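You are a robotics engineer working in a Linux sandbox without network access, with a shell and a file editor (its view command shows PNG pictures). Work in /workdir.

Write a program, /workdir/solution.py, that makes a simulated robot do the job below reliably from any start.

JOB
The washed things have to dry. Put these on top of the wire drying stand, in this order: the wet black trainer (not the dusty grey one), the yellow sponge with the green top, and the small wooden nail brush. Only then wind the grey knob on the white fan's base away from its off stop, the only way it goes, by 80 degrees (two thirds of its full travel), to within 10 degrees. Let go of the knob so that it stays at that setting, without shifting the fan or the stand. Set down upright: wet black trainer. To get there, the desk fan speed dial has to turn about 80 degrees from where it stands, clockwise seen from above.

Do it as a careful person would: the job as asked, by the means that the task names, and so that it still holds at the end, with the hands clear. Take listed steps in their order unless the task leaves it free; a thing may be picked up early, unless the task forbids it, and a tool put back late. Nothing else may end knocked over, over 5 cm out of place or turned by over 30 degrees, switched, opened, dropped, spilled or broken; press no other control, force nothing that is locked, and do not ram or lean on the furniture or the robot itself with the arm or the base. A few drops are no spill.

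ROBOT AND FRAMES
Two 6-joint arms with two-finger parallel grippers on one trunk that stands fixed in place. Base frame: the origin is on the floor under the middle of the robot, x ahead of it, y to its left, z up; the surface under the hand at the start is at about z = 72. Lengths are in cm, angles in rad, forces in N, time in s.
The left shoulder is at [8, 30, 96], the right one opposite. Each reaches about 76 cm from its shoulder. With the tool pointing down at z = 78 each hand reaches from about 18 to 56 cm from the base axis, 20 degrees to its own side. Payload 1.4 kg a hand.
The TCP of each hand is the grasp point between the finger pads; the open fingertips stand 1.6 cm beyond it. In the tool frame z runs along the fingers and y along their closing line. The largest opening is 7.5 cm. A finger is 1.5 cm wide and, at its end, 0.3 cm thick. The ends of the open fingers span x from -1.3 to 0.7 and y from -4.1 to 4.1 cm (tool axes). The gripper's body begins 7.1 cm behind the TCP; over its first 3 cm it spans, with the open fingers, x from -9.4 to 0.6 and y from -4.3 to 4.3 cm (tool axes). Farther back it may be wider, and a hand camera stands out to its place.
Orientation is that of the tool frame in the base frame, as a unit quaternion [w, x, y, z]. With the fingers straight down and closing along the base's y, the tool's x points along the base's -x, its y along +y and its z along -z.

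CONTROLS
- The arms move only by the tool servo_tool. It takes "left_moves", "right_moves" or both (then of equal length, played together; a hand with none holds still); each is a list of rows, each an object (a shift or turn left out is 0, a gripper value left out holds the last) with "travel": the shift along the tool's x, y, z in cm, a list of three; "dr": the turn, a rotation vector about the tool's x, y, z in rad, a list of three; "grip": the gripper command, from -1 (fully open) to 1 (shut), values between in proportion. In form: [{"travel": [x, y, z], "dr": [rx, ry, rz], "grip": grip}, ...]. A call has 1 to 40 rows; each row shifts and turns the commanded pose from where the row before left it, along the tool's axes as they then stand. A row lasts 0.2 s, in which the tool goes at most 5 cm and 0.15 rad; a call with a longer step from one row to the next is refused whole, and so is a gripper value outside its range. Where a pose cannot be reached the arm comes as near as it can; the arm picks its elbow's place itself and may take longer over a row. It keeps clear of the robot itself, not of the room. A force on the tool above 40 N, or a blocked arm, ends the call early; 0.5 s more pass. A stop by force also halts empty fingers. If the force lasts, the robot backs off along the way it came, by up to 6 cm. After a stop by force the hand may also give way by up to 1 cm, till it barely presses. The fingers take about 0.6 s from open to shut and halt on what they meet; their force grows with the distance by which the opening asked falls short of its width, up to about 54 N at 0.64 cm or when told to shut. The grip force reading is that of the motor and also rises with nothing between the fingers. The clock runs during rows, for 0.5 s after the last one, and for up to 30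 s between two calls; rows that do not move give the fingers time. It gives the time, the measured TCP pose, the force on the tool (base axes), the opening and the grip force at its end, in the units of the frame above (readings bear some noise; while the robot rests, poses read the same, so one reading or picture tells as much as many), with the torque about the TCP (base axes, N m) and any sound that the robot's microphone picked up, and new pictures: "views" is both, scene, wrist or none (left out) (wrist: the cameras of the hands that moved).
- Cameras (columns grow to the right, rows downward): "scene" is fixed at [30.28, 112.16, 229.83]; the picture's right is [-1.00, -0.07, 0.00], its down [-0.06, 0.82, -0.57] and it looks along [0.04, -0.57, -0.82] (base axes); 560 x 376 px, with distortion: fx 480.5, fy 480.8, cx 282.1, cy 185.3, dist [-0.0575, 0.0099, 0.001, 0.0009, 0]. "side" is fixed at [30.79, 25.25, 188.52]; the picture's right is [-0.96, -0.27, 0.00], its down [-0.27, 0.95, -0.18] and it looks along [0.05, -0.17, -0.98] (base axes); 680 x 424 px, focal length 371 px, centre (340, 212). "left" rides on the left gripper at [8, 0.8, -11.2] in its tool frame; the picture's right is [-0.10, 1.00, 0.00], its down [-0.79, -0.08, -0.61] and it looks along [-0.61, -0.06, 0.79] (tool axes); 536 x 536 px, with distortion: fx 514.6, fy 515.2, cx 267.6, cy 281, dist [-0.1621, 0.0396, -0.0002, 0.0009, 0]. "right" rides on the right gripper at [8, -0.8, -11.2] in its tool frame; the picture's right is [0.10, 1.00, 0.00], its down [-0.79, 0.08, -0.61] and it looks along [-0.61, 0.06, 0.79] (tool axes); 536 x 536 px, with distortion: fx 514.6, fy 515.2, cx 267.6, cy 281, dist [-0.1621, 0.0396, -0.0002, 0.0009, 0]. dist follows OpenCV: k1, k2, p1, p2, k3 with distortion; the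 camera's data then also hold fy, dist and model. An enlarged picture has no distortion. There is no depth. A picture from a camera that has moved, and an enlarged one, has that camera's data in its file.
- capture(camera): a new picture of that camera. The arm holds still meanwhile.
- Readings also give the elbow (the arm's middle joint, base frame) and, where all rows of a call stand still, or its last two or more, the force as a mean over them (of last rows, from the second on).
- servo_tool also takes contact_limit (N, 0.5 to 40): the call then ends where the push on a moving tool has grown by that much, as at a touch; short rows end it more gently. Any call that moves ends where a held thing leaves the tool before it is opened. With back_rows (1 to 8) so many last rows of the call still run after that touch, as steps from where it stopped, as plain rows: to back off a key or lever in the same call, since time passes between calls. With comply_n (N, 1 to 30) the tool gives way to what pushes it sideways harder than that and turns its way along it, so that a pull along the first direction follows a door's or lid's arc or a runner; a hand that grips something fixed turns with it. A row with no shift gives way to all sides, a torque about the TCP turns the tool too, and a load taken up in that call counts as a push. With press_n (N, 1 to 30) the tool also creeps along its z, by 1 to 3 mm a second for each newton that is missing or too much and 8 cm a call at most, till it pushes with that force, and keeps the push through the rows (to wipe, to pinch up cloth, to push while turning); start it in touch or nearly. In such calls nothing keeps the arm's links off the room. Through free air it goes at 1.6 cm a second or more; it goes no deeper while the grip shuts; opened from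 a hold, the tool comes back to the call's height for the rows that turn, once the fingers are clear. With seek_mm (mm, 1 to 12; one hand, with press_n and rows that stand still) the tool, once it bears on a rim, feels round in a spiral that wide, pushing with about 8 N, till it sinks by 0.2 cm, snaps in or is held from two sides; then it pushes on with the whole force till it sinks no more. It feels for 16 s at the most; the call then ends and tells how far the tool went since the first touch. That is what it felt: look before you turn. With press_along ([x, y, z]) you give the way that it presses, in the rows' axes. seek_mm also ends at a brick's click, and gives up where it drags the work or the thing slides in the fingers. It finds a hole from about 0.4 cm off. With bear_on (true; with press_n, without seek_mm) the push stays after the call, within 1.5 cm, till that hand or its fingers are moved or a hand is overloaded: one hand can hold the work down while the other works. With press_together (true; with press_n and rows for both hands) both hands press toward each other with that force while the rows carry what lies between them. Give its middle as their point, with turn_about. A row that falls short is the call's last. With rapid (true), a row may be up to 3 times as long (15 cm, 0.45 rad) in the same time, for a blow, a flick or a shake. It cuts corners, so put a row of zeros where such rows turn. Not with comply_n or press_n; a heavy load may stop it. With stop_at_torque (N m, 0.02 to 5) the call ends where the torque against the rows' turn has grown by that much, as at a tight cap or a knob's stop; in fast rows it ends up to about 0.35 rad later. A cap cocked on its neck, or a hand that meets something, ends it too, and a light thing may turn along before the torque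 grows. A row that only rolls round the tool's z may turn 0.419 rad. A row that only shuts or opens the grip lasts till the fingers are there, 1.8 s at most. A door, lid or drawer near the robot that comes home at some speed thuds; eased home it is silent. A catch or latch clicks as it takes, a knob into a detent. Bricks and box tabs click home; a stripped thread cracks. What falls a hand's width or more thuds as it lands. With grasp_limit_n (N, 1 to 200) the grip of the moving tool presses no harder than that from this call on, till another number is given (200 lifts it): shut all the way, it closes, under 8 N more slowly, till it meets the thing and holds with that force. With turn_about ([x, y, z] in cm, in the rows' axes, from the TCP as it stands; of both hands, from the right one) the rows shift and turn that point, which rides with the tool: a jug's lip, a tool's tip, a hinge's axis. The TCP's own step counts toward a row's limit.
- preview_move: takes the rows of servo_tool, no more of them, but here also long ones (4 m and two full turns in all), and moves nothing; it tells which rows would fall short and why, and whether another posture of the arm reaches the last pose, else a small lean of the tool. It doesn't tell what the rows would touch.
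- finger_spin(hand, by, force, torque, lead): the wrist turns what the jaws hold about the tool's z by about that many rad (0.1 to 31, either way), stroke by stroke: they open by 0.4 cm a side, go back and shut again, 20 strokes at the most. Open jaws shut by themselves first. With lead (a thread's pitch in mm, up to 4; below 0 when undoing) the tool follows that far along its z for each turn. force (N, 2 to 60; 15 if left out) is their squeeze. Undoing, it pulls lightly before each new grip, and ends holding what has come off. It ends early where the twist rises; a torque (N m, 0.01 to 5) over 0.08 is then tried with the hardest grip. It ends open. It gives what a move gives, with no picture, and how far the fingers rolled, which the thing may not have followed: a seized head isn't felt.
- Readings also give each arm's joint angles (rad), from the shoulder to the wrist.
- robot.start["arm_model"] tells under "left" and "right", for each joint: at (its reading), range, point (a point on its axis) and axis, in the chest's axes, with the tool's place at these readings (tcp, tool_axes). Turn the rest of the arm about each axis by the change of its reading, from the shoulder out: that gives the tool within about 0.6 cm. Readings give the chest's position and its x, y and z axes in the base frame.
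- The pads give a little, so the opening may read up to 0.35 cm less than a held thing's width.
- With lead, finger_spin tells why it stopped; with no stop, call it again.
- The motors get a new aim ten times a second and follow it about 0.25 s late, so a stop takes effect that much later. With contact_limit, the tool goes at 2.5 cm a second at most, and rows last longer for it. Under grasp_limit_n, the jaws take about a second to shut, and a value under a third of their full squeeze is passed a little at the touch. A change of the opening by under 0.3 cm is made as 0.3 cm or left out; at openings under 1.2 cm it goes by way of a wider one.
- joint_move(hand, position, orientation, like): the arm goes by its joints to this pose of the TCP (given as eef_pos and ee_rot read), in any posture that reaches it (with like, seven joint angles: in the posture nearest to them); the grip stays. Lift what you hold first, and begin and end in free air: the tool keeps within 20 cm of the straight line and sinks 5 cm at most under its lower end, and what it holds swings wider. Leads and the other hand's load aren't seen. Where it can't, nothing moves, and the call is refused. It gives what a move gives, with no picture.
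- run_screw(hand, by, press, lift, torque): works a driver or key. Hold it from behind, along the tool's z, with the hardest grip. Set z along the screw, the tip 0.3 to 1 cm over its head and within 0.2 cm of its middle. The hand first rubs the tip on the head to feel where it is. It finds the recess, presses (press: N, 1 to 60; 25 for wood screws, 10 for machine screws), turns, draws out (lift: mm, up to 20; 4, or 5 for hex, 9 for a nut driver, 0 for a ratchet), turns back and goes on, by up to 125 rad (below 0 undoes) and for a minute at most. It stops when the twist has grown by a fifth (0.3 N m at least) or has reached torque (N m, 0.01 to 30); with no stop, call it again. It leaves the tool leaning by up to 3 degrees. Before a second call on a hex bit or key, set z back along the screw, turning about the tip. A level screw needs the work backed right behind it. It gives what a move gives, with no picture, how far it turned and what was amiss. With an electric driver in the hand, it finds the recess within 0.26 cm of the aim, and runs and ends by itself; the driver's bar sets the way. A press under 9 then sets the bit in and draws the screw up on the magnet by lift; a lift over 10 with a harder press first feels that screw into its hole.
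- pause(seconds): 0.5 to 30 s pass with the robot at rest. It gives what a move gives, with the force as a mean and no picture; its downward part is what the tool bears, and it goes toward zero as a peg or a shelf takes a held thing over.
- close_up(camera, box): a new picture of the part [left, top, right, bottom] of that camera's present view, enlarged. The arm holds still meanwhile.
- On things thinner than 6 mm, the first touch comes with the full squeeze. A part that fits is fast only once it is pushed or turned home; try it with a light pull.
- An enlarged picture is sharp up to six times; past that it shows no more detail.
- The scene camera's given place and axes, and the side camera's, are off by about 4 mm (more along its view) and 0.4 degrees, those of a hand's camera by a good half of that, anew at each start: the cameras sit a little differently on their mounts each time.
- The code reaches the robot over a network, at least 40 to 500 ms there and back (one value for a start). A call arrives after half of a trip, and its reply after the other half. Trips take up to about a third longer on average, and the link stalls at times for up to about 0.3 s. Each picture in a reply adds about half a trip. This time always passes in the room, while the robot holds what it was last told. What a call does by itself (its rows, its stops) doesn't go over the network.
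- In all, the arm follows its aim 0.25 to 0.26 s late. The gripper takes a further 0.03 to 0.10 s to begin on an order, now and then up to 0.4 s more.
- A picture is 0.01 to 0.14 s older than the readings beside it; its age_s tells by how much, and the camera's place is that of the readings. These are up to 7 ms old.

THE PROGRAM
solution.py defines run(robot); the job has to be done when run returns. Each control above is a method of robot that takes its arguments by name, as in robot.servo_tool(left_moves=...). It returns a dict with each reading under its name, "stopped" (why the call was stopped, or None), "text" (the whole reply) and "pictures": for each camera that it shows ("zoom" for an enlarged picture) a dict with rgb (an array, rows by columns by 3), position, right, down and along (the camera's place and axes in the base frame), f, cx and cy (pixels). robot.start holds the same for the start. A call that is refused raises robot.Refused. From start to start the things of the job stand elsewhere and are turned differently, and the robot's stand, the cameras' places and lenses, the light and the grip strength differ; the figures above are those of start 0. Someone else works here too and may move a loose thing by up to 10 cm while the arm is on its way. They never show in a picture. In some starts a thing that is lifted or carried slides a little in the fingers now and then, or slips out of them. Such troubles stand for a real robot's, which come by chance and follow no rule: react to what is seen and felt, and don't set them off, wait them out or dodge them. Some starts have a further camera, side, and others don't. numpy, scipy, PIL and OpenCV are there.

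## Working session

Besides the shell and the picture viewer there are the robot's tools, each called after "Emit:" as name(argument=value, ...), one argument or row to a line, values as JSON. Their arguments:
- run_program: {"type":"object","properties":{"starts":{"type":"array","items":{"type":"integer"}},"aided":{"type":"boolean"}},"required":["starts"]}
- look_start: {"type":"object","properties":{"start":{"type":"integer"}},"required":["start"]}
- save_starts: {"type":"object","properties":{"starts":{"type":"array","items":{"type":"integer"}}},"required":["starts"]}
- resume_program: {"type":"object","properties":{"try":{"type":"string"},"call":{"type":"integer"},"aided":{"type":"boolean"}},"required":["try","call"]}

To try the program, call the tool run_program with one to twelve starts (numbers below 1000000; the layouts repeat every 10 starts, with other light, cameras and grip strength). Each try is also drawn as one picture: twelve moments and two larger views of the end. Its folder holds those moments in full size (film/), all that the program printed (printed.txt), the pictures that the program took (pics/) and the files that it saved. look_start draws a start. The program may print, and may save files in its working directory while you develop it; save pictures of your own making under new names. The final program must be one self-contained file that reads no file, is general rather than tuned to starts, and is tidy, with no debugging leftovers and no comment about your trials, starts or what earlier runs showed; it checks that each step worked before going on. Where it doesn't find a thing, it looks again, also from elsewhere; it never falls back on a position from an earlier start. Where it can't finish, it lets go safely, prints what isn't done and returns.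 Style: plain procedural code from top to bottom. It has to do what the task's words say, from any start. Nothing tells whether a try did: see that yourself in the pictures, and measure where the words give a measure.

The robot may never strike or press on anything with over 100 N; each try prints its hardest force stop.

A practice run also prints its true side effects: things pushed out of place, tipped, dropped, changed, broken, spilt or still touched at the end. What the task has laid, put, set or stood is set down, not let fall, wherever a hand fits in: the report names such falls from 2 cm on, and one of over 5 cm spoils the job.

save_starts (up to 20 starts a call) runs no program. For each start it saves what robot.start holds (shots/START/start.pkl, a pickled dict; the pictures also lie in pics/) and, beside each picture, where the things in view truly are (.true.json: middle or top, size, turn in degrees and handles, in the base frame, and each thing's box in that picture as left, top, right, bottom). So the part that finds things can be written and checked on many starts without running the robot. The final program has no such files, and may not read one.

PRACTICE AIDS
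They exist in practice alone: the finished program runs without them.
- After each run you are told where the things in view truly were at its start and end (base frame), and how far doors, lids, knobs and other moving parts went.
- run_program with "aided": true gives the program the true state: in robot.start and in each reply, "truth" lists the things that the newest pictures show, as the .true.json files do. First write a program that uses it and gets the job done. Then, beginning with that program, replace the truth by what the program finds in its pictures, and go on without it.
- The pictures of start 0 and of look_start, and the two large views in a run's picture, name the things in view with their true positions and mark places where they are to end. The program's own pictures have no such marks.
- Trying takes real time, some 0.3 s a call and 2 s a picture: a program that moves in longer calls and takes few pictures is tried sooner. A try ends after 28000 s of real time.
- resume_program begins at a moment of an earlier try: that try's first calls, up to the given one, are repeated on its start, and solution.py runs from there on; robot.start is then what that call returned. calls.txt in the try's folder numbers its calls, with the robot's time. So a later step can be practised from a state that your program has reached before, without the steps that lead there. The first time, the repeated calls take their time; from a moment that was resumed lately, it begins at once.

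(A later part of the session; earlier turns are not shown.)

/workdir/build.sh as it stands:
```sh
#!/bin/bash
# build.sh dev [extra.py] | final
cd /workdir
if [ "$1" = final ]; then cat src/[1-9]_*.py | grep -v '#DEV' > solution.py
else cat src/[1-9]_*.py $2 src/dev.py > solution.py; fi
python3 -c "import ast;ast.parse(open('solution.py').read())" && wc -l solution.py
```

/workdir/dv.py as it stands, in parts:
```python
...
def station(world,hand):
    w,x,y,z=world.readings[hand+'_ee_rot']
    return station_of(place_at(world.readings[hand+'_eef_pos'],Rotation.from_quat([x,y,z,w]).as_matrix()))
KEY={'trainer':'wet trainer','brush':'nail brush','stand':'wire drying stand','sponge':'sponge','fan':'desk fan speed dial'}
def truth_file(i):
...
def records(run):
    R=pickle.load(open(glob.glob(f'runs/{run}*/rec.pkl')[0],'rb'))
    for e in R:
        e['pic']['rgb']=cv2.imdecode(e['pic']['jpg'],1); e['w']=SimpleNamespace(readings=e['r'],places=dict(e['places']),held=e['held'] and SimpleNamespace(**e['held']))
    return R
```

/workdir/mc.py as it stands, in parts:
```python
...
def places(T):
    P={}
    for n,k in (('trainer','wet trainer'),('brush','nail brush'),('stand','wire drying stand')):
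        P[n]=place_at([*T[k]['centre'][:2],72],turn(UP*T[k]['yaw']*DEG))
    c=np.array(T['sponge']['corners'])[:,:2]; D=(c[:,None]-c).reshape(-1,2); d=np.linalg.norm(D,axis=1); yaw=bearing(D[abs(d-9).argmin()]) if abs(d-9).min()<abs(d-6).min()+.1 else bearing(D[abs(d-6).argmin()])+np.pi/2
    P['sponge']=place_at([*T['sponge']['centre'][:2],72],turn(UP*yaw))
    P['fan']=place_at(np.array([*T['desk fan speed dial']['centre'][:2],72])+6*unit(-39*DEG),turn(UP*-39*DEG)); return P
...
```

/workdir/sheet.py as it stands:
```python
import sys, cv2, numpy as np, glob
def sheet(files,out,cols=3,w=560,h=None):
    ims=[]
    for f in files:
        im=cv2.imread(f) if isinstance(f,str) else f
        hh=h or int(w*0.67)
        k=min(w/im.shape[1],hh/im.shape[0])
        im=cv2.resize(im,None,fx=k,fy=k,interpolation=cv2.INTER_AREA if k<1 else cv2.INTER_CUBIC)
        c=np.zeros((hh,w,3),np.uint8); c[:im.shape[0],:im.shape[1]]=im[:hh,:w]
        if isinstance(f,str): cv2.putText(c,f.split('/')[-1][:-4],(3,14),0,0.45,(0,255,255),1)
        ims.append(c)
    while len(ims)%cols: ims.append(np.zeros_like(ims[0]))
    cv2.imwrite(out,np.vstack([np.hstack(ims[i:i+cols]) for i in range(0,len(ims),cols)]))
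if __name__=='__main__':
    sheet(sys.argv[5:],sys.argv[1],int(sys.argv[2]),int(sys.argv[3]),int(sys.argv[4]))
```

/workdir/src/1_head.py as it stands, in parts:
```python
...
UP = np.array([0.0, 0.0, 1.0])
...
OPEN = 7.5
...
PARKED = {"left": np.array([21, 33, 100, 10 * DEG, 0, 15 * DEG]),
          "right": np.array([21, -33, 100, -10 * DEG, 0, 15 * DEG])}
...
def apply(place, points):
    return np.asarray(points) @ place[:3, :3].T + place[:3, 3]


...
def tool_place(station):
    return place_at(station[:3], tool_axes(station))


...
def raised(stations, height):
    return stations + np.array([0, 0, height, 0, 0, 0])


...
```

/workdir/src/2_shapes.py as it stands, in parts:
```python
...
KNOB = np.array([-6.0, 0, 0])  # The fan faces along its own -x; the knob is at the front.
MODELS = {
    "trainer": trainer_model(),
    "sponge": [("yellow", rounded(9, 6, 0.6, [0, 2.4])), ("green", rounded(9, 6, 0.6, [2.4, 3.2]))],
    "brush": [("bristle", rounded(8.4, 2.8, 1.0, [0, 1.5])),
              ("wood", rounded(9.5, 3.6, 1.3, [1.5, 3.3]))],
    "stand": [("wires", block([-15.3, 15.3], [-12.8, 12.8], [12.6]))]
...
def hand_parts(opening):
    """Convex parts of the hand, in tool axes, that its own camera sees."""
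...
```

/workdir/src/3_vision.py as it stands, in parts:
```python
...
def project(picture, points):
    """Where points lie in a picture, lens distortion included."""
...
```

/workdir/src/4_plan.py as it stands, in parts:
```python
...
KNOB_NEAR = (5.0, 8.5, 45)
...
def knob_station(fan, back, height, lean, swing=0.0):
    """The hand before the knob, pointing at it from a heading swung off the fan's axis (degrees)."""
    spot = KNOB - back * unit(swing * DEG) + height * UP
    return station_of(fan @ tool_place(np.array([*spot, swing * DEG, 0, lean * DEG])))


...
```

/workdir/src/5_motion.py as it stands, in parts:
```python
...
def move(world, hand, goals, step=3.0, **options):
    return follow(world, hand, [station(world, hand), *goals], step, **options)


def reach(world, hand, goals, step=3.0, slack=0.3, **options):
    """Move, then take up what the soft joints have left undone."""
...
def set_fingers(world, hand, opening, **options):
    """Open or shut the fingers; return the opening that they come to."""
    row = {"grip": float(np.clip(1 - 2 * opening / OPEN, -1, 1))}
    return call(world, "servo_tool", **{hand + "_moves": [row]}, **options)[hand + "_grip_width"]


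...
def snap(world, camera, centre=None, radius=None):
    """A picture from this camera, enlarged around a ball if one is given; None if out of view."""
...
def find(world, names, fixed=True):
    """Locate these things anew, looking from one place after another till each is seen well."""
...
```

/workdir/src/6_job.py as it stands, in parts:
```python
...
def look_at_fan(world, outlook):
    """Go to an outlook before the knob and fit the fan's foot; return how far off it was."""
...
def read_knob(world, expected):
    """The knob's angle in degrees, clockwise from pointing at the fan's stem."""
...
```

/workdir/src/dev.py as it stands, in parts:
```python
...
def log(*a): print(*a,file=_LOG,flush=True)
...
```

```bash
cd /workdir; for r in 015 016 017; do grep -E "snap|truth desk|grip 1.00|STOP|fit foot" runs/${r}_*/log.txt | cut -c1-110| sed 's/  */ /g; s/desk fan speed //; s/tilt None//' | tr '\n' ';'; echo; done
cat > t9.py <<'E'
exec(open('dv.py').read())
import re
ims=[]
for run in sys.argv[1:]:
    R=records(run); idx=[int(x) for x in re.findall(r'snap #(\d+)',open(glob.glob(f'runs/{run}*/log.txt')[0]).read())]
    for i in idx[:4]:
        e=R[i]; p=e['pic']; im=np.clip(p['rgb'][:,:,::-1]*1.3,0,255).astype(np.uint8); fan=e['places']['fan']
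        for _,part in MODELS['knob'][:1]: cv2.polylines(im,[cv2.convexHull(project(p,apply(fan,part+KNOB)).astype(np.int32))],True,(0,255,0),1)
        T=tool_place(station(e['w'],'right'))
        for part in hand_parts(e['r']['right_grip_width'])[1:]: cv2.polylines(im,[cv2.convexHull(project(p,apply(T,part)).astype(np.int32))],True,(0,0,255),1)
        im=im[60:460,70:470].copy(); cv2.putText(im,f'{run} {i}',(3,14),0,.5,(0,255,255)); ims.append(im)
sheet(ims,'v/a.png',4,400,400)
E
python t9.py 015 016 017
```

```text
 fit foot #2 q 0.80 up [-0. 0.] moved 1.5 err [-0.3 0.5 0.2 -1.5] ; fit foot #5 q 0.47 up [-1. -0.] moved 0.5 err [-0.1 0.2 0. -1. ] ; snap #6; snap #7; truth dial [66.3, -28.2, 76.7] 0.6; 254.5 r n1 grip 1.00 65.2 -27.7 76.5 -26.0 -0.5 64.6 w 3.05 F [ 0 0 -1] ; truth dial [66.3, -28.2, 76.7] 22.9; fit foot #8 q 0.76 up [-0. -0.] moved 0.4 err [-0.3 0.2 0.3 -1.4] ; fit foot #11 q 0.50 up [-0. -0.] moved 0.3 err [-0.1 0.3 0.2 -1.3] ; snap #12; snap #13; truth dial [66.3, -28.2, 76.7] 23.3; 297.0 r n1 grip 1.00 65.2 -27.7 76.7 -26.2 -0.4 64.4 w 3.02 F [2 1 0] ; truth dial [66.3, -28.2, 76.7] 0.1; 300.2 r n16 64.6 -26.8 77.5 -37.3 -2.8 64.0 w 0.92 F [-3 0 2] STOP stopped in row 11 (right hand): the hel;
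 fit foot #2 q 0.73 up [-1. 3.] moved 2.1 err [-0.5 0.1 0.9 -0.1] ; fit foot #5 q 0.43 up [-1. 3.] moved 0.6 err [-0.5 -0.3 0.6 -1.4] ; snap #6; snap #7; 248.6 r n1 grip 1.00 59.9 -27.5 76.9 -25.4 -2.0 66.6 w 3.12 F [-1 0 0] ; truth dial [61.3, -28.2, 76.7] 20.1; fit foot #8 q 0.70 up [-1. 3.] moved 0.4 err [-0.4 -0.1 0.8 -0.5] ; fit foot #11 q 0.43 up [-0. 3.] moved 0.4 err [-0.8 -0. 0.8 -0.7] ; snap #12; snap #13; truth dial [61.3, -28.2, 76.7] 18.2; 290.1 r n1 grip 1.00 59.8 -27.4 77.3 -24.9 -2.6 65.9 w 3.0 F [3 0 0] ; truth dial [61.3, -28.2, 76.7] 37.0;
 fit foot #2 q 0.82 up [-2. 2.] moved 2.2 err [ 0.5 0.3 0.7 -0.5] ; fit foot #5 q 0.48 up [-2. 1.] moved 0.6 err [ 0.4 -0.1 0.9 -1.3] ; snap #6; snap #7; 179.1 r n1 grip 1.00 65.9 -27.9 77.3 -27.4 -0.1 68.6 w 3.12 F [5 2 0] ; truth dial [66.3, -28.2, 76.7] 19.0; fit foot #8 q 0.77 up [-2. 2.] moved 0.4 err [ 0.3 0.1 0.8 -1.1] ; fit foot #11 q 0.47 up [-2. 2.] moved 0.4 err [ 0.1 0. 1.1 -1.7] ; snap #12; snap #13; 214.9 r n1 grip 1.00 65.4 -27.7 77.4 -26.5 -0.9 66.9 w 3.12 F [0 0 0] ; truth dial [66.3, -28.2, 76.7] 38.0;
```

View /workdir/v/a.png

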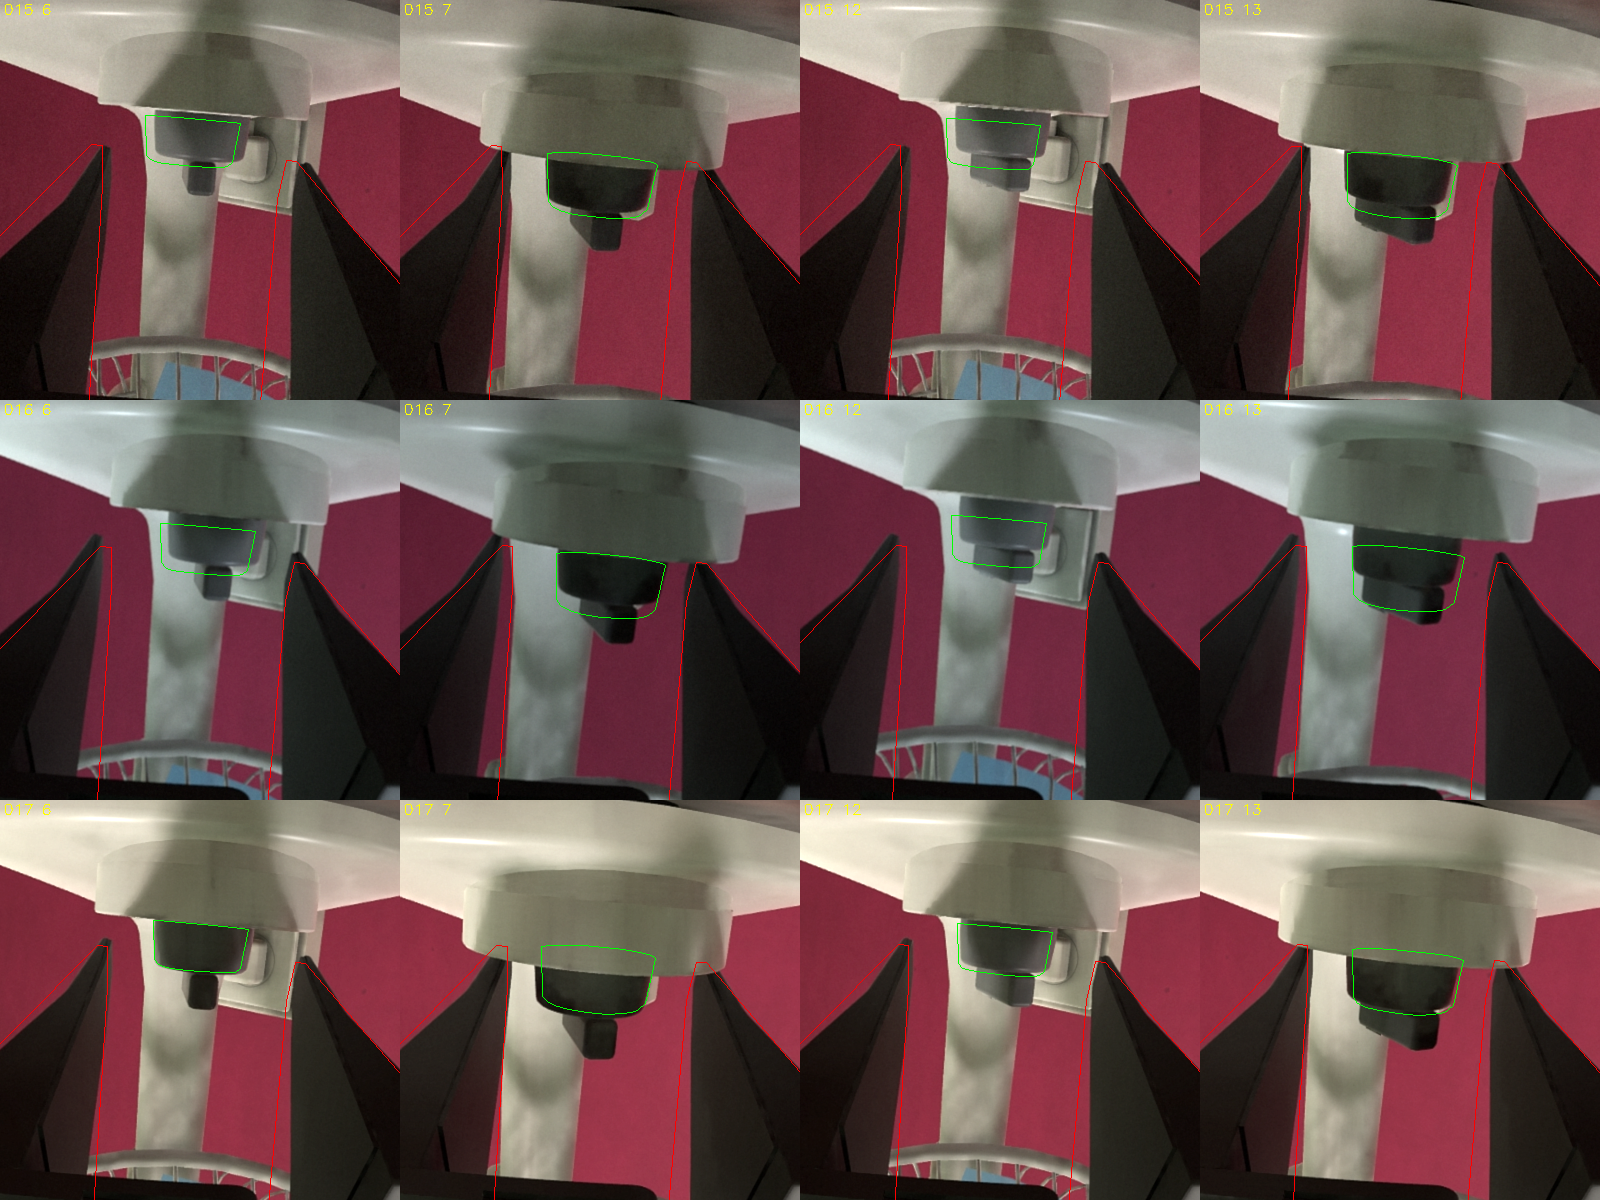

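```bash
cd /workdir; cat > x_knob.py <<'E'

def run(robot):
    world = SimpleNamespace(robot=robot, readings=robot.start, places={}, held=None, handled=set())
    for hand in PARKED:
        move(world, hand, [raised(station(world, hand), 7), PARKED[hand]])
    find(world,['fan','stand','sponge'])
    set_fingers(world, "right", OPEN)
    angle = read_knob(world, 0)
    look_at_fan(world, KNOB_NEAR)
    fan=world.places['fan']; hand='right'
    set_fingers(world,hand,5.4)
    for pose in ((3.6,5.9,62),(0.8,5.2,65)):
        reach(world,hand,[knob_station(fan,*pose)],1.5)
        snap(world,hand,apply(fan,KNOB+5*UP),5); log('   snap #%d'%(len(_REC)-1))
E
./build.sh dev x_knob.py
```

```text
1240 solution.py
```

Emit:
run_program(
  starts=[42,49,47,50,51,52,53,54,55,56,58,59],
  aided=true,
)

```text
start 42: the program ran to its end; ended at 46 s after 20 calls; force stops 0; side effects: none; picture: runs/018_start42/film.png
truly, at the start (base frame, cm): wet trainer middle [42.0, 41.7, 77.5], turned -95.0 degrees; wire drying stand top [60.4, 4.9, 84.8], turned -96.0 degrees; sponge middle [46.3, -22.0, 73.6]; nail brush middle [35.2, 1.8, 73.7], turned 12.0 degrees; desk fan speed dial middle [66.3, -28.2, 76.7], turned to 0.0 degrees (shut 0.0, open 120.0); desk fan vanes middle [68.5, -30.0, 98.5], turned to -0.6 degrees (shut 0.0, open 180.0); desk fan middle [71.7, -32.6, 91.9], turned -129.0 degrees; wire drying stand middle [60.4, 4.9, 78.4], turned -96.0 degrees
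truly, at the end (base frame, cm): wet trainer middle [42.0, 41.7, 77.5], turned -95.0 degrees; wire drying stand top [60.4, 4.9, 84.8], turned -96.0 degrees; sponge middle [46.3, -22.0, 73.6]; nail brush middle [35.2, 1.8, 73.7], turned 12.0 degrees; desk fan speed dial middle [66.3, -28.2, 76.7], turned to 0.0 degrees (shut 0.0, open 120.0); desk fan middle [71.7, -32.6, 91.9], turned -129.0 degrees; desk fan vanes middle [68.5, -30.0, 98.5], turned to -0.6 degrees (shut 0.0, open 180.0); desk fan cord middle [86.3, -42.8, 73.2]; desk fan plug middle [94.3, -41.0, 79.5], turned -90.0 degrees; wire drying stand middle [60.4, 4.9, 78.4], turned -96.0 degrees
truly, parts that move: desk fan speed dial turns from 0 (shut) to 120 (open) degrees: 0 at the start, 0 to 0 on the way, 0 at the end; desk fan vanes turns from 0 (shut) to 180 (open) degrees: -0.6 at the start, -0.6 to -0.6 on the way, -0.6 at the end

start 49: the program ran to its end; ended at 44 s after 21 calls; force stops 0; side effects: none; picture: runs/018_start49/film.png
truly, at the start (base frame, cm): wet trainer middle [46.7, 40.6, 77.5], turned -136.0 degrees; wire drying stand top [51.6, 4.8, 84.8], turned 89.0 degrees; sponge middle [28.9, -14.9, 73.6]; nail brush middle [29.2, 14.9, 73.7], turned 52.0 degrees; desk fan speed dial middle [61.3, -28.2, 76.7], turned to 0.0 degrees (shut 0.0, open 120.0); desk fan vanes middle [63.5, -30.0, 98.5], turned to -0.6 degrees (shut 0.0, open 180.0); desk fan middle [66.7, -32.6, 91.9], turned -129.0 degrees; wire drying stand middle [51.6, 4.8, 78.4], turned 89.0 degrees
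truly, at the end (base frame, cm): wet trainer middle [46.7, 40.6, 77.5], turned -136.0 degrees; wire drying stand top [51.6, 4.8, 84.8], turned 89.0 degrees; sponge middle [28.9, -14.9, 73.6]; nail brush middle [29.2, 14.9, 73.7], turned 52.0 degrees; desk fan speed dial middle [61.3, -28.2, 76.7], turned to 0.0 degrees (shut 0.0, open 120.0); desk fan middle [66.7, -32.6, 91.9], turned -129.0 degrees; desk fan vanes middle [63.5, -30.0, 98.5], turned to -0.6 degrees (shut 0.0, open 180.0); desk fan cord middle [81.3, -42.8, 73.2]; desk fan plug middle [89.3, -41.0, 79.5], turned -90.0 degrees; wire drying stand middle [51.6, 4.8, 78.4], turned 89.0 degrees
truly, parts that move: desk fan speed dial turns from 0 (shut) to 120 (open) degrees: 0 at the start, 0 to 0 on the way, 0 at the end; desk fan vanes turns from 0 (shut) to 180 (open) degrees: -0.6 at the start, -0.6 to -0.6 on the way, -0.6 at the end

start 47: the program ran to its end; ended at 36 s after 19 calls; force stops 1, the hardest at 40 N; side effects: none; picture: runs/018_start47/film.png
truly, at the start (base frame, cm): wet trainer middle [43.2, 36.4, 77.5], turned 170.0 degrees; wire drying stand top [58.0, 5.5, 84.8], turned 83.0 degrees; sponge middle [44.2, -23.5, 73.6]; nail brush middle [36.4, 16.0, 73.7], turned 152.0 degrees; desk fan speed dial middle [66.3, -28.2, 76.7], turned to 0.0 degrees (shut 0.0, open 120.0); desk fan vanes middle [68.5, -30.0, 98.5], turned to -0.6 degrees (shut 0.0, open 180.0); wire drying stand middle [58.0, 5.5, 78.4], turned 83.0 degrees; desk fan middle [71.7, -32.6, 91.9], turned -129.0 degrees
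truly, at the end (base frame, cm): wet trainer middle [43.2, 36.4, 77.5], turned 170.0 degrees; wire drying stand top [58.0, 5.5, 84.8], turned 83.0 degrees; sponge middle [44.2, -23.5, 73.6]; nail brush middle [36.4, 16.0, 73.7], turned 152.0 degrees; desk fan speed dial middle [66.3, -28.2, 76.7], turned to 0.0 degrees (shut 0.0, open 120.0); desk fan middle [71.7, -32.6, 91.9], turned -129.0 degrees; desk fan vanes middle [68.5, -30.0, 98.5], turned to -0.6 degrees (shut 0.0, open 180.0); desk fan cord middle [86.3, -42.7, 73.2]; desk fan plug middle [94.3, -41.0, 79.5], turned -90.0 degrees; wire drying stand middle [58.0, 5.5, 78.4], turned 83.0 degrees
truly, parts that move: desk fan speed dial turns from 0 (shut) to 120 (open) degrees: 0 at the start, 0 to 0 on the way, 0 at the end; desk fan vanes turns from 0 (shut) to 180 (open) degrees: -0.6 at the start, -0.6 to -0.6 on the way, -0.6 at the end

start 50: the program ran to its end; ended at 36 s after 24 calls; force stops 0; side effects: none; picture: runs/018_start50/film.png
truly, at the start (base frame, cm): wet trainer middle [39.6, 39.9, 77.5], turned -78.0 degrees; wire drying stand top [57.4, 5.8, 84.8], turned -154.0 degrees; sponge middle [38.1, -32.7, 73.6]; nail brush middle [31.5, 12.0, 73.7], turned 63.0 degrees; desk fan speed dial middle [61.3, -28.2, 76.7], turned to 0.0 degrees (shut 0.0, open 120.0); desk fan vanes middle [63.5, -30.0, 98.5], turned to -0.6 degrees (shut 0.0, open 180.0); desk fan middle [66.7, -32.6, 91.9], turned -129.0 degrees; wire drying stand middle [57.4, 5.8, 78.4], turned -154.0 degrees
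truly, at the end (base frame, cm): wet trainer middle [39.6, 39.9, 77.5], turned -78.0 degrees; wire drying stand top [57.4, 5.8, 84.8], turned -154.0 degrees; sponge middle [38.1, -32.7, 73.6]; nail brush middle [31.5, 12.0, 73.7], turned 63.0 degrees; desk fan speed dial middle [61.3, -28.2, 76.7], turned to 0.0 degrees (shut 0.0, open 120.0); desk fan middle [66.7, -32.6, 91.9], turned -129.0 degrees; desk fan vanes middle [63.5, -30.0, 98.5], turned to -0.6 degrees (shut 0.0, open 180.0); desk fan cord middle [81.3, -42.7, 73.2]; desk fan plug middle [89.3, -41.0, 79.5], turned -90.0 degrees; wire drying stand middle [57.4, 5.8, 78.4], turned -154.0 degrees
truly, parts that move: desk fan speed dial turns from 0 (shut) to 120 (open) degrees: 0 at the start, 0 to 0 on the way, 0 at the end; desk fan vanes turns from 0 (shut) to 180 (open) degrees: -0.6 at the start, -0.6 to -0.6 on the way, -0.6 at the end

start 51: the program ran to its end; ended at 35 s after 20 calls; force stops 0; side effects: none; picture: runs/018_start51/film.png
truly, at the start (base frame, cm): wet trainer middle [33.0, 32.4, 77.5], turned -66.0 degrees; wire drying stand top [58.2, 3.7, 84.8], turned -93.0 degrees; sponge middle [34.2, -17.0, 73.6]; nail brush middle [38.3, 10.6, 73.7], turned 118.0 degrees; desk fan speed dial middle [61.3, -28.2, 76.7], turned to 0.0 degrees (shut 0.0, open 120.0); desk fan vanes middle [63.5, -30.0, 98.5], turned to -0.6 degrees (shut 0.0, open 180.0); desk fan middle [66.7, -32.6, 91.9], turned -129.0 degrees; wire drying stand middle [58.2, 3.7, 78.4], turned -93.0 degrees
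truly, at the end (base frame, cm): wet trainer middle [33.0, 32.4, 77.5], turned -66.0 degrees; wire drying stand top [58.2, 3.7, 84.8], turned -93.0 degrees; sponge middle [34.2, -17.0, 73.6]; nail brush middle [38.3, 10.6, 73.7], turned 118.0 degrees; desk fan speed dial middle [61.3, -28.2, 76.7], turned to 0.0 degrees (shut 0.0, open 120.0); desk fan middle [66.7, -32.6, 91.9], turned -129.0 degrees; desk fan vanes middle [63.5, -30.0, 98.5], turned to -0.6 degrees (shut 0.0, open 180.0); desk fan cord middle [81.3, -42.8, 73.2]; desk fan plug middle [89.3, -41.0, 79.5], turned -90.0 degrees; wire drying stand middle [58.2, 3.7, 78.4], turned -93.0 degrees
truly, parts that move: desk fan speed dial turns from 0 (shut) to 120 (open) degrees: 0 at the start, 0 to 0 on the way, 0 at the end; desk fan vanes turns from 0 (shut) to 180 (open) degrees: -0.6 at the start, -0.6 to -0.6 on the way, -0.6 at the end

start 52: the program ran to its end; ended at 43 s after 21 calls; force stops 0; side effects: none; picture: runs/018_start52/film.png
truly, at the start (base frame, cm): wet trainer middle [42.0, 41.7, 77.5], turned -95.0 degrees; wire drying stand top [60.4, 4.9, 84.8], turned -96.0 degrees; sponge middle [46.3, -22.0, 73.6]; nail brush middle [35.2, 1.8, 73.7], turned 12.0 degrees; desk fan speed dial middle [66.3, -28.2, 76.7], turned to 0.0 degrees (shut 0.0, open 120.0); desk fan vanes middle [68.5, -30.0, 98.5], turned to -0.6 degrees (shut 0.0, open 180.0); desk fan middle [71.7, -32.6, 91.9], turned -129.0 degrees; wire drying stand middle [60.4, 4.9, 78.4], turned -96.0 degrees
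truly, at the end (base frame, cm): wet trainer middle [42.0, 41.7, 77.5], turned -95.0 degrees; wire drying stand top [60.4, 4.9, 84.8], turned -96.0 degrees; sponge middle [46.3, -22.0, 73.6]; nail brush middle [35.2, 1.8, 73.7], turned 12.0 degrees; desk fan speed dial middle [66.3, -28.2, 76.7], turned to 0.0 degrees (shut 0.0, open 120.0); desk fan middle [71.7, -32.6, 91.9], turned -129.0 degrees; desk fan vanes middle [68.5, -30.0, 98.5], turned to -0.6 degrees (shut 0.0, open 180.0); desk fan cord middle [86.3, -42.8, 73.2]; desk fan plug middle [94.3, -41.0, 79.5], turned -90.0 degrees; wire drying stand middle [60.4, 4.9, 78.4], turned -96.0 degrees
truly, parts that move: desk fan speed dial turns from 0 (shut) to 120 (open) degrees: 0 at the start, 0 to 0 on the way, 0 at the end; desk fan vanes turns from 0 (shut) to 180 (open) degrees: -0.6 at the start, -0.6 to -0.6 on the way, -0.6 at the end

start 53: the program ran to its end; ended at 37 s after 20 calls; force stops 0; side effects: none; picture: runs/018_start53/film.png
truly, at the start (base frame, cm): wet trainer middle [49.3, 30.1, 77.5], turned 180.0 degrees; wire drying stand top [58.8, 0.8, 84.8], turned -180.0 degrees; sponge middle [33.5, -22.6, 73.6]; nail brush middle [28.6, 0.5, 73.7], turned 42.0 degrees; desk fan speed dial middle [61.3, -28.2, 76.7], turned to 0.0 degrees (shut 0.0, open 120.0); desk fan vanes middle [63.5, -30.0, 98.5], turned to -0.6 degrees (shut 0.0, open 180.0); desk fan middle [66.7, -32.6, 91.9], turned -129.0 degrees; wire drying stand middle [58.8, 0.8, 78.4], turned -180.0 degrees
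truly, at the end (base frame, cm): wet trainer middle [49.3, 30.1, 77.5], turned 180.0 degrees; wire drying stand top [58.8, 0.8, 84.8], turned -180.0 degrees; sponge middle [33.5, -22.6, 73.6]; nail brush middle [28.6, 0.5, 73.7], turned 42.0 degrees; desk fan speed dial middle [61.3, -28.2, 76.7], turned to 0.0 degrees (shut 0.0, open 120.0); desk fan middle [66.7, -32.6, 91.9], turned -129.0 degrees; desk fan vanes middle [63.5, -30.0, 98.5], turned to -0.6 degrees (shut 0.0, open 180.0); desk fan cord middle [81.3, -42.8, 73.2]; wire drying stand middle [58.8, 0.8, 78.4], turned -180.0 degrees; desk fan plug middle [89.3, -41.0, 79.5], turned -90.0 degrees
truly, parts that move: desk fan speed dial turns from 0 (shut) to 120 (open) degrees: 0 at the start, 0 to 0 on the way, 0 at the end; desk fan vanes turns from 0 (shut) to 180 (open) degrees: -0.6 at the start, -0.6 to -0.6 on the way, -0.6 at the end

start 54: the program ran to its end; ended at 41 s after 21 calls; force stops 0; side effects: none; picture: runs/018_start54/film.png
truly, at the start (base frame, cm): wet trainer middle [32.7, 36.1, 77.5], turned 26.0 degrees; wire drying stand top [53.4, -0.4, 84.8], turned 166.0 degrees; sponge middle [29.0, -14.1, 73.6]; nail brush middle [27.9, 9.2, 73.7], turned -127.0 degrees; desk fan speed dial middle [56.3, -33.2, 76.7], turned to 0.0 degrees (shut 0.0, open 120.0); desk fan vanes middle [58.5, -35.0, 98.5], turned to -0.6 degrees (shut 0.0, open 180.0); desk fan middle [61.7, -37.6, 91.9], turned -129.0 degrees; wire drying stand middle [53.4, -0.4, 78.4], turned 166.0 degrees; desk fan cord middle [76.3, -47.8, 73.2]
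truly, at the end (base frame, cm): wet trainer middle [32.7, 36.1, 77.5], turned 26.0 degrees; wire drying stand top [53.4, -0.4, 84.8], turned 166.0 degrees; sponge middle [29.0, -14.1, 73.6]; nail brush middle [27.9, 9.2, 73.7], turned -127.0 degrees; desk fan speed dial middle [56.3, -33.2, 76.7], turned to 0.0 degrees (shut 0.0, open 120.0); desk fan middle [61.7, -37.6, 91.9], turned -129.0 degrees; desk fan vanes middle [58.5, -35.0, 98.5], turned to -0.6 degrees (shut 0.0, open 180.0); desk fan cord middle [76.3, -47.8, 73.2]; desk fan plug middle [84.3, -46.0, 79.5], turned -90.0 degrees; wire drying stand middle [53.4, -0.4, 78.4], turned 166.0 degrees
truly, parts that move: desk fan speed dial turns from 0 (shut) to 120 (open) degrees: 0 at the start, 0 to 0 on the way, 0 at the end; desk fan vanes turns from 0 (shut) to 180 (open) degrees: -0.6 at the start, -0.6 to -0.6 on the way, -0.6 at the end

start 55: the program ran to its end; ended at 45 s after 21 calls; force stops 0; side effects: none; picture: runs/018_start55/film.png
truly, at the start (base frame, cm): wet trainer middle [51.5, 33.1, 77.5], turned -178.0 degrees; wire drying stand top [53.1, 4.3, 84.8], turned -80.0 degrees; sponge middle [38.5, -26.2, 73.6]; nail brush middle [29.2, 6.0, 73.7], turned 65.0 degrees; desk fan speed dial middle [61.3, -28.2, 76.7], turned to 0.0 degrees (shut 0.0, open 120.0); desk fan vanes middle [63.5, -30.0, 98.5], turned to -0.6 degrees (shut 0.0, open 180.0); desk fan middle [66.7, -32.6, 91.9], turned -129.0 degrees; wire drying stand middle [53.1, 4.3, 78.4], turned -80.0 degrees
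truly, at the end (base frame, cm): wet trainer middle [51.5, 33.1, 77.5], turned -178.0 degrees; wire drying stand top [53.1, 4.3, 84.8], turned -80.0 degrees; sponge middle [38.5, -26.2, 73.6]; nail brush middle [29.2, 6.0, 73.7], turned 65.0 degrees; desk fan speed dial middle [61.3, -28.2, 76.7], turned to 0.0 degrees (shut 0.0, open 120.0); desk fan middle [66.7, -32.6, 91.9], turned -129.0 degrees; desk fan vanes middle [63.5, -30.0, 98.5], turned to -0.6 degrees (shut 0.0, open 180.0); desk fan cord middle [81.3, -42.8, 73.2]; desk fan plug middle [89.3, -41.0, 79.5], turned -90.0 degrees; wire drying stand middle [53.1, 4.3, 78.4], turned -80.0 degrees
truly, parts that move: desk fan speed dial turns from 0 (shut) to 120 (open) degrees: 0 at the start, 0 to 0 on the way, 0 at the end; desk fan vanes turns from 0 (shut) to 180 (open) degrees: -0.6 at the start, -0.6 to -0.6 on the way, -0.6 at the end

start 56: the program ran to its end; ended at 46 s after 21 calls; force stops 0; side effects: none; picture: runs/018_start56/film.png
truly, at the start (base frame, cm): wet trainer middle [53.0, 39.5, 77.5], turned 133.0 degrees; wire drying stand top [49.1, 2.7, 84.8], turned 91.0 degrees; sponge middle [29.5, -24.0, 73.6]; nail brush middle [29.2, 13.4, 73.7], turned -105.0 degrees; desk fan speed dial middle [61.3, -28.2, 76.7], turned to 0.0 degrees (shut 0.0, open 120.0); desk fan vanes middle [63.5, -30.0, 98.5], turned to -0.6 degrees (shut 0.0, open 180.0); desk fan middle [66.7, -32.6, 91.9], turned -129.0 degrees; wire drying stand middle [49.1, 2.7, 78.4], turned 91.0 degrees
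truly, at the end (base frame, cm): wet trainer middle [53.0, 39.5, 77.5], turned 133.0 degrees; wire drying stand top [49.1, 2.7, 84.8], turned 91.0 degrees; sponge middle [29.5, -24.0, 73.6]; nail brush middle [29.2, 13.4, 73.7], turned -105.0 degrees; desk fan speed dial middle [61.3, -28.2, 76.7], turned to 0.0 degrees (shut 0.0, open 120.0); desk fan middle [66.7, -32.6, 91.9], turned -129.0 degrees; desk fan vanes middle [63.5, -30.0, 98.5], turned to -0.6 degrees (shut 0.0, open 180.0); desk fan cord middle [81.3, -42.8, 73.2]; desk fan plug middle [89.3, -41.0, 79.5], turned -90.0 degrees; wire drying stand middle [49.1, 2.7, 78.4], turned 91.0 degrees
truly, parts that move: desk fan speed dial turns from 0 (shut) to 120 (open) degrees: 0 at the start, 0 to 0 on the way, 0 at the end; desk fan vanes turns from 0 (shut) to 180 (open) degrees: -0.6 at the start, -0.6 to -0.6 on the way, -0.6 at the end

start 58: the program ran to its end; ended at 40 s after 21 calls; force stops 0; side effects: none; picture: runs/018_start58/film.png
truly, at the start (base frame, cm): wet trainer middle [36.9, 36.9, 77.5], turned 47.0 degrees; wire drying stand top [49.9, 3.6, 84.8], turned 176.0 degrees; sponge middle [30.0, -29.0, 73.6]; nail brush middle [24.9, 5.3, 73.7], turned 91.0 degrees; desk fan speed dial middle [56.3, -28.2, 76.7], turned to 0.0 degrees (shut 0.0, open 120.0); wire drying stand middle [49.9, 3.6, 78.4], turned 176.0 degrees; desk fan vanes middle [58.5, -30.0, 98.5], turned to -0.6 degrees (shut 0.0, open 180.0); desk fan middle [61.7, -32.6, 91.9], turned -129.0 degrees
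truly, at the end (base frame, cm): wet trainer middle [36.9, 36.9, 77.5], turned 47.0 degrees; wire drying stand top [49.9, 3.6, 84.8], turned 176.0 degrees; sponge middle [30.0, -29.0, 73.6]; nail brush middle [24.9, 5.3, 73.7], turned 91.0 degrees; desk fan speed dial middle [56.3, -28.2, 76.7], turned to 0.0 degrees (shut 0.0, open 120.0); desk fan middle [61.7, -32.6, 91.9], turned -129.0 degrees; desk fan vanes middle [58.5, -30.0, 98.5], turned to -0.6 degrees (shut 0.0, open 180.0); desk fan cord middle [76.3, -42.8, 73.2]; desk fan plug middle [84.3, -41.0, 79.5], turned -90.0 degrees; wire drying stand middle [49.9, 3.6, 78.4], turned 176.0 degrees
truly, parts that move: desk fan speed dial turns from 0 (shut) to 120 (open) degrees: 0 at the start, 0 to 0 on the way, 0 at the end; desk fan vanes turns from 0 (shut) to 180 (open) degrees: -0.6 at the start, -0.6 to -0.6 on the way, -0.6 at the end

start 59: the program ran to its end; ended at 35 s after 21 calls; force stops 0; side effects: none; picture: runs/018_start59/film.png
truly, at the start (base frame, cm): wet trainer middle [46.7, 40.6, 77.5], turned -136.0 degrees; wire drying stand top [51.6, 4.8, 84.8], turned 89.0 degrees; sponge middle [28.9, -14.9, 73.6]; nail brush middle [29.2, 14.9, 73.7], turned 52.0 degrees; desk fan speed dial middle [61.3, -28.2, 76.7], turned to 0.0 degrees (shut 0.0, open 120.0); desk fan vanes middle [63.5, -30.0, 98.5], turned to -0.6 degrees (shut 0.0, open 180.0); desk fan middle [66.7, -32.6, 91.9], turned -129.0 degrees; wire drying stand middle [51.6, 4.8, 78.4], turned 89.0 degrees
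truly, at the end (base frame, cm): wet trainer middle [46.7, 40.6, 77.5], turned -136.0 degrees; wire drying stand top [51.6, 4.8, 84.8], turned 89.0 degrees; sponge middle [28.9, -14.9, 73.6]; nail brush middle [29.2, 14.9, 73.7], turned 52.0 degrees; desk fan speed dial middle [61.3, -28.2, 76.7], turned to 0.0 degrees (shut 0.0, open 120.0); desk fan middle [66.7, -32.6, 91.9], turned -129.0 degrees; desk fan vanes middle [63.5, -30.0, 98.5], turned to -0.6 degrees (shut 0.0, open 180.0); desk fan cord middle [81.3, -42.8, 73.2]; desk fan plug middle [89.3, -41.0, 79.5], turned -90.0 degrees; wire drying stand middle [51.6, 4.8, 78.4], turned 89.0 degrees
truly, parts that move: desk fan speed dial turns from 0 (shut) to 120 (open) degrees: 0 at the start, 0 to 0 on the way, 0 at the end; desk fan vanes turns from 0 (shut) to 180 (open) degrees: -0.6 at the start, -0.6 to -0.6 on the way, -0.6 at the end
```

```bash
cd /workdir; grep -v search runs/018_start47/log.txt | cut -c1-170 | sed 's/  */ /g' | tail -16; cat > t10.py <<'E'
exec(open('dv.py').read())
import re
ims=[]
for run in sorted(glob.glob('runs/018_*')):
    run=run[5:]; R=records(run); idx=[int(x) for x in re.findall(r'snap #(\d+)',open(glob.glob(f'runs/{run}*/log.txt')[0]).read())]
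    for i in idx[:1]:
        e=R[i]; p=e['pic']; im=np.clip(p['rgb'][:,:,::-1]*1.3,0,255).astype(np.uint8); fan=e['places']['fan']
        for _,part in MODELS['knob'][:2]: cv2.polylines(im,[cv2.convexHull(project(p,apply(fan,part+KNOB)).astype(np.int32))],True,(0,255,0),1)
        T=tool_place(station(e['w'],'right'))
        for part in hand_parts(e['r']['right_grip_width'])[1:]: cv2.polylines(im,[cv2.convexHull(project(p,apply(T,part)).astype(np.int32))],True,(0,255,255),1)
        print(im.shape,end=''); im=cv2.resize(im,(400,400)); cv2.putText(im,f'{run} {i}',(3,14),0,.5,(0,255,255)); ims.append(im)
sheet(ims,'v/a.png',4,400,400)
E
python t10.py
```

```text
 5.2 r n10 21.2 -32.9 100.3 -10.3 -0.1 15.2 w 7.49 F [1 2 2] 
 16.5 r n1 grip -1.00 21.2 -32.9 100.3 -10.3 -0.1 15.1 w 7.49 F [0 1 0] 
 path 30.3 -30.2 96.4 -18.1 -0.1 16.4 > 33.4 -29.3 95.1 -20.5 -0.1 16.9 > 58.1 -22.0 84.5 -40.9 0.0 20.0
 20.8 r n16 58.1 -22.0 84.6 -40.4 0.7 19.9 w 7.49 F [-12 -3 -1] 
 fit foot #2 q 0.81 up [-3. 2.] moved 2.1 err [ 0.7 0.1 0.6 -0.6] tilt None
 fit knob #4 q 0.92 up [-3. 2.] moved 0.9 err [ 0.1 0.5 0.8 -0.3] tilt None
 path 53.8 -21.3 83.8 -34.2 0.5 39.9 > 53.8 -21.3 83.6 -34.9 0.3 40.8 > 62.8 -24.6 80.5 -39.6 0.2 48.2
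 30.1 r n9 62.6 -24.2 80.3 -39.6 0.2 48.0 w 7.49 F [-9 -3 2] 
 fit foot #5 q 0.46 up [-2. 2.] moved 0.6 err [ 0.3 -0.1 0.9 -1.4] tilt None
 31.5 r n1 grip -0.44 62.7 -24.2 80.4 -39.5 0.2 48.2 w 5.38 F [-2 0 1] 
 33.1 r n5 64.0 -26.0 78.6 -40.4 0.8 65.0 w 5.38 F [-4 -1 4] 
 34.0 r n1 63.8 -25.8 78.2 -40.5 0.1 65.0 w 5.38 F [-1 0 2] 
 snap #7
 35.6 r n2 64.7 -26.7 77.3 -40.1 -0.5 66.7 w 5.38 F [0 1 0] STOP stopped in row 2 (right hand): the force on the tool passed its limit at 40 
 snap #9
cpu 17.335943802
(536, 536, 3)(536, 536, 3)(536, 536, 3)(536, 536, 3)(536, 536, 3)(536, 536, 3)(536, 536, 3)(536, 536, 3)(536, 536, 3)(536, 536, 3)(536, 536, 3)(536, 536, 3)
```

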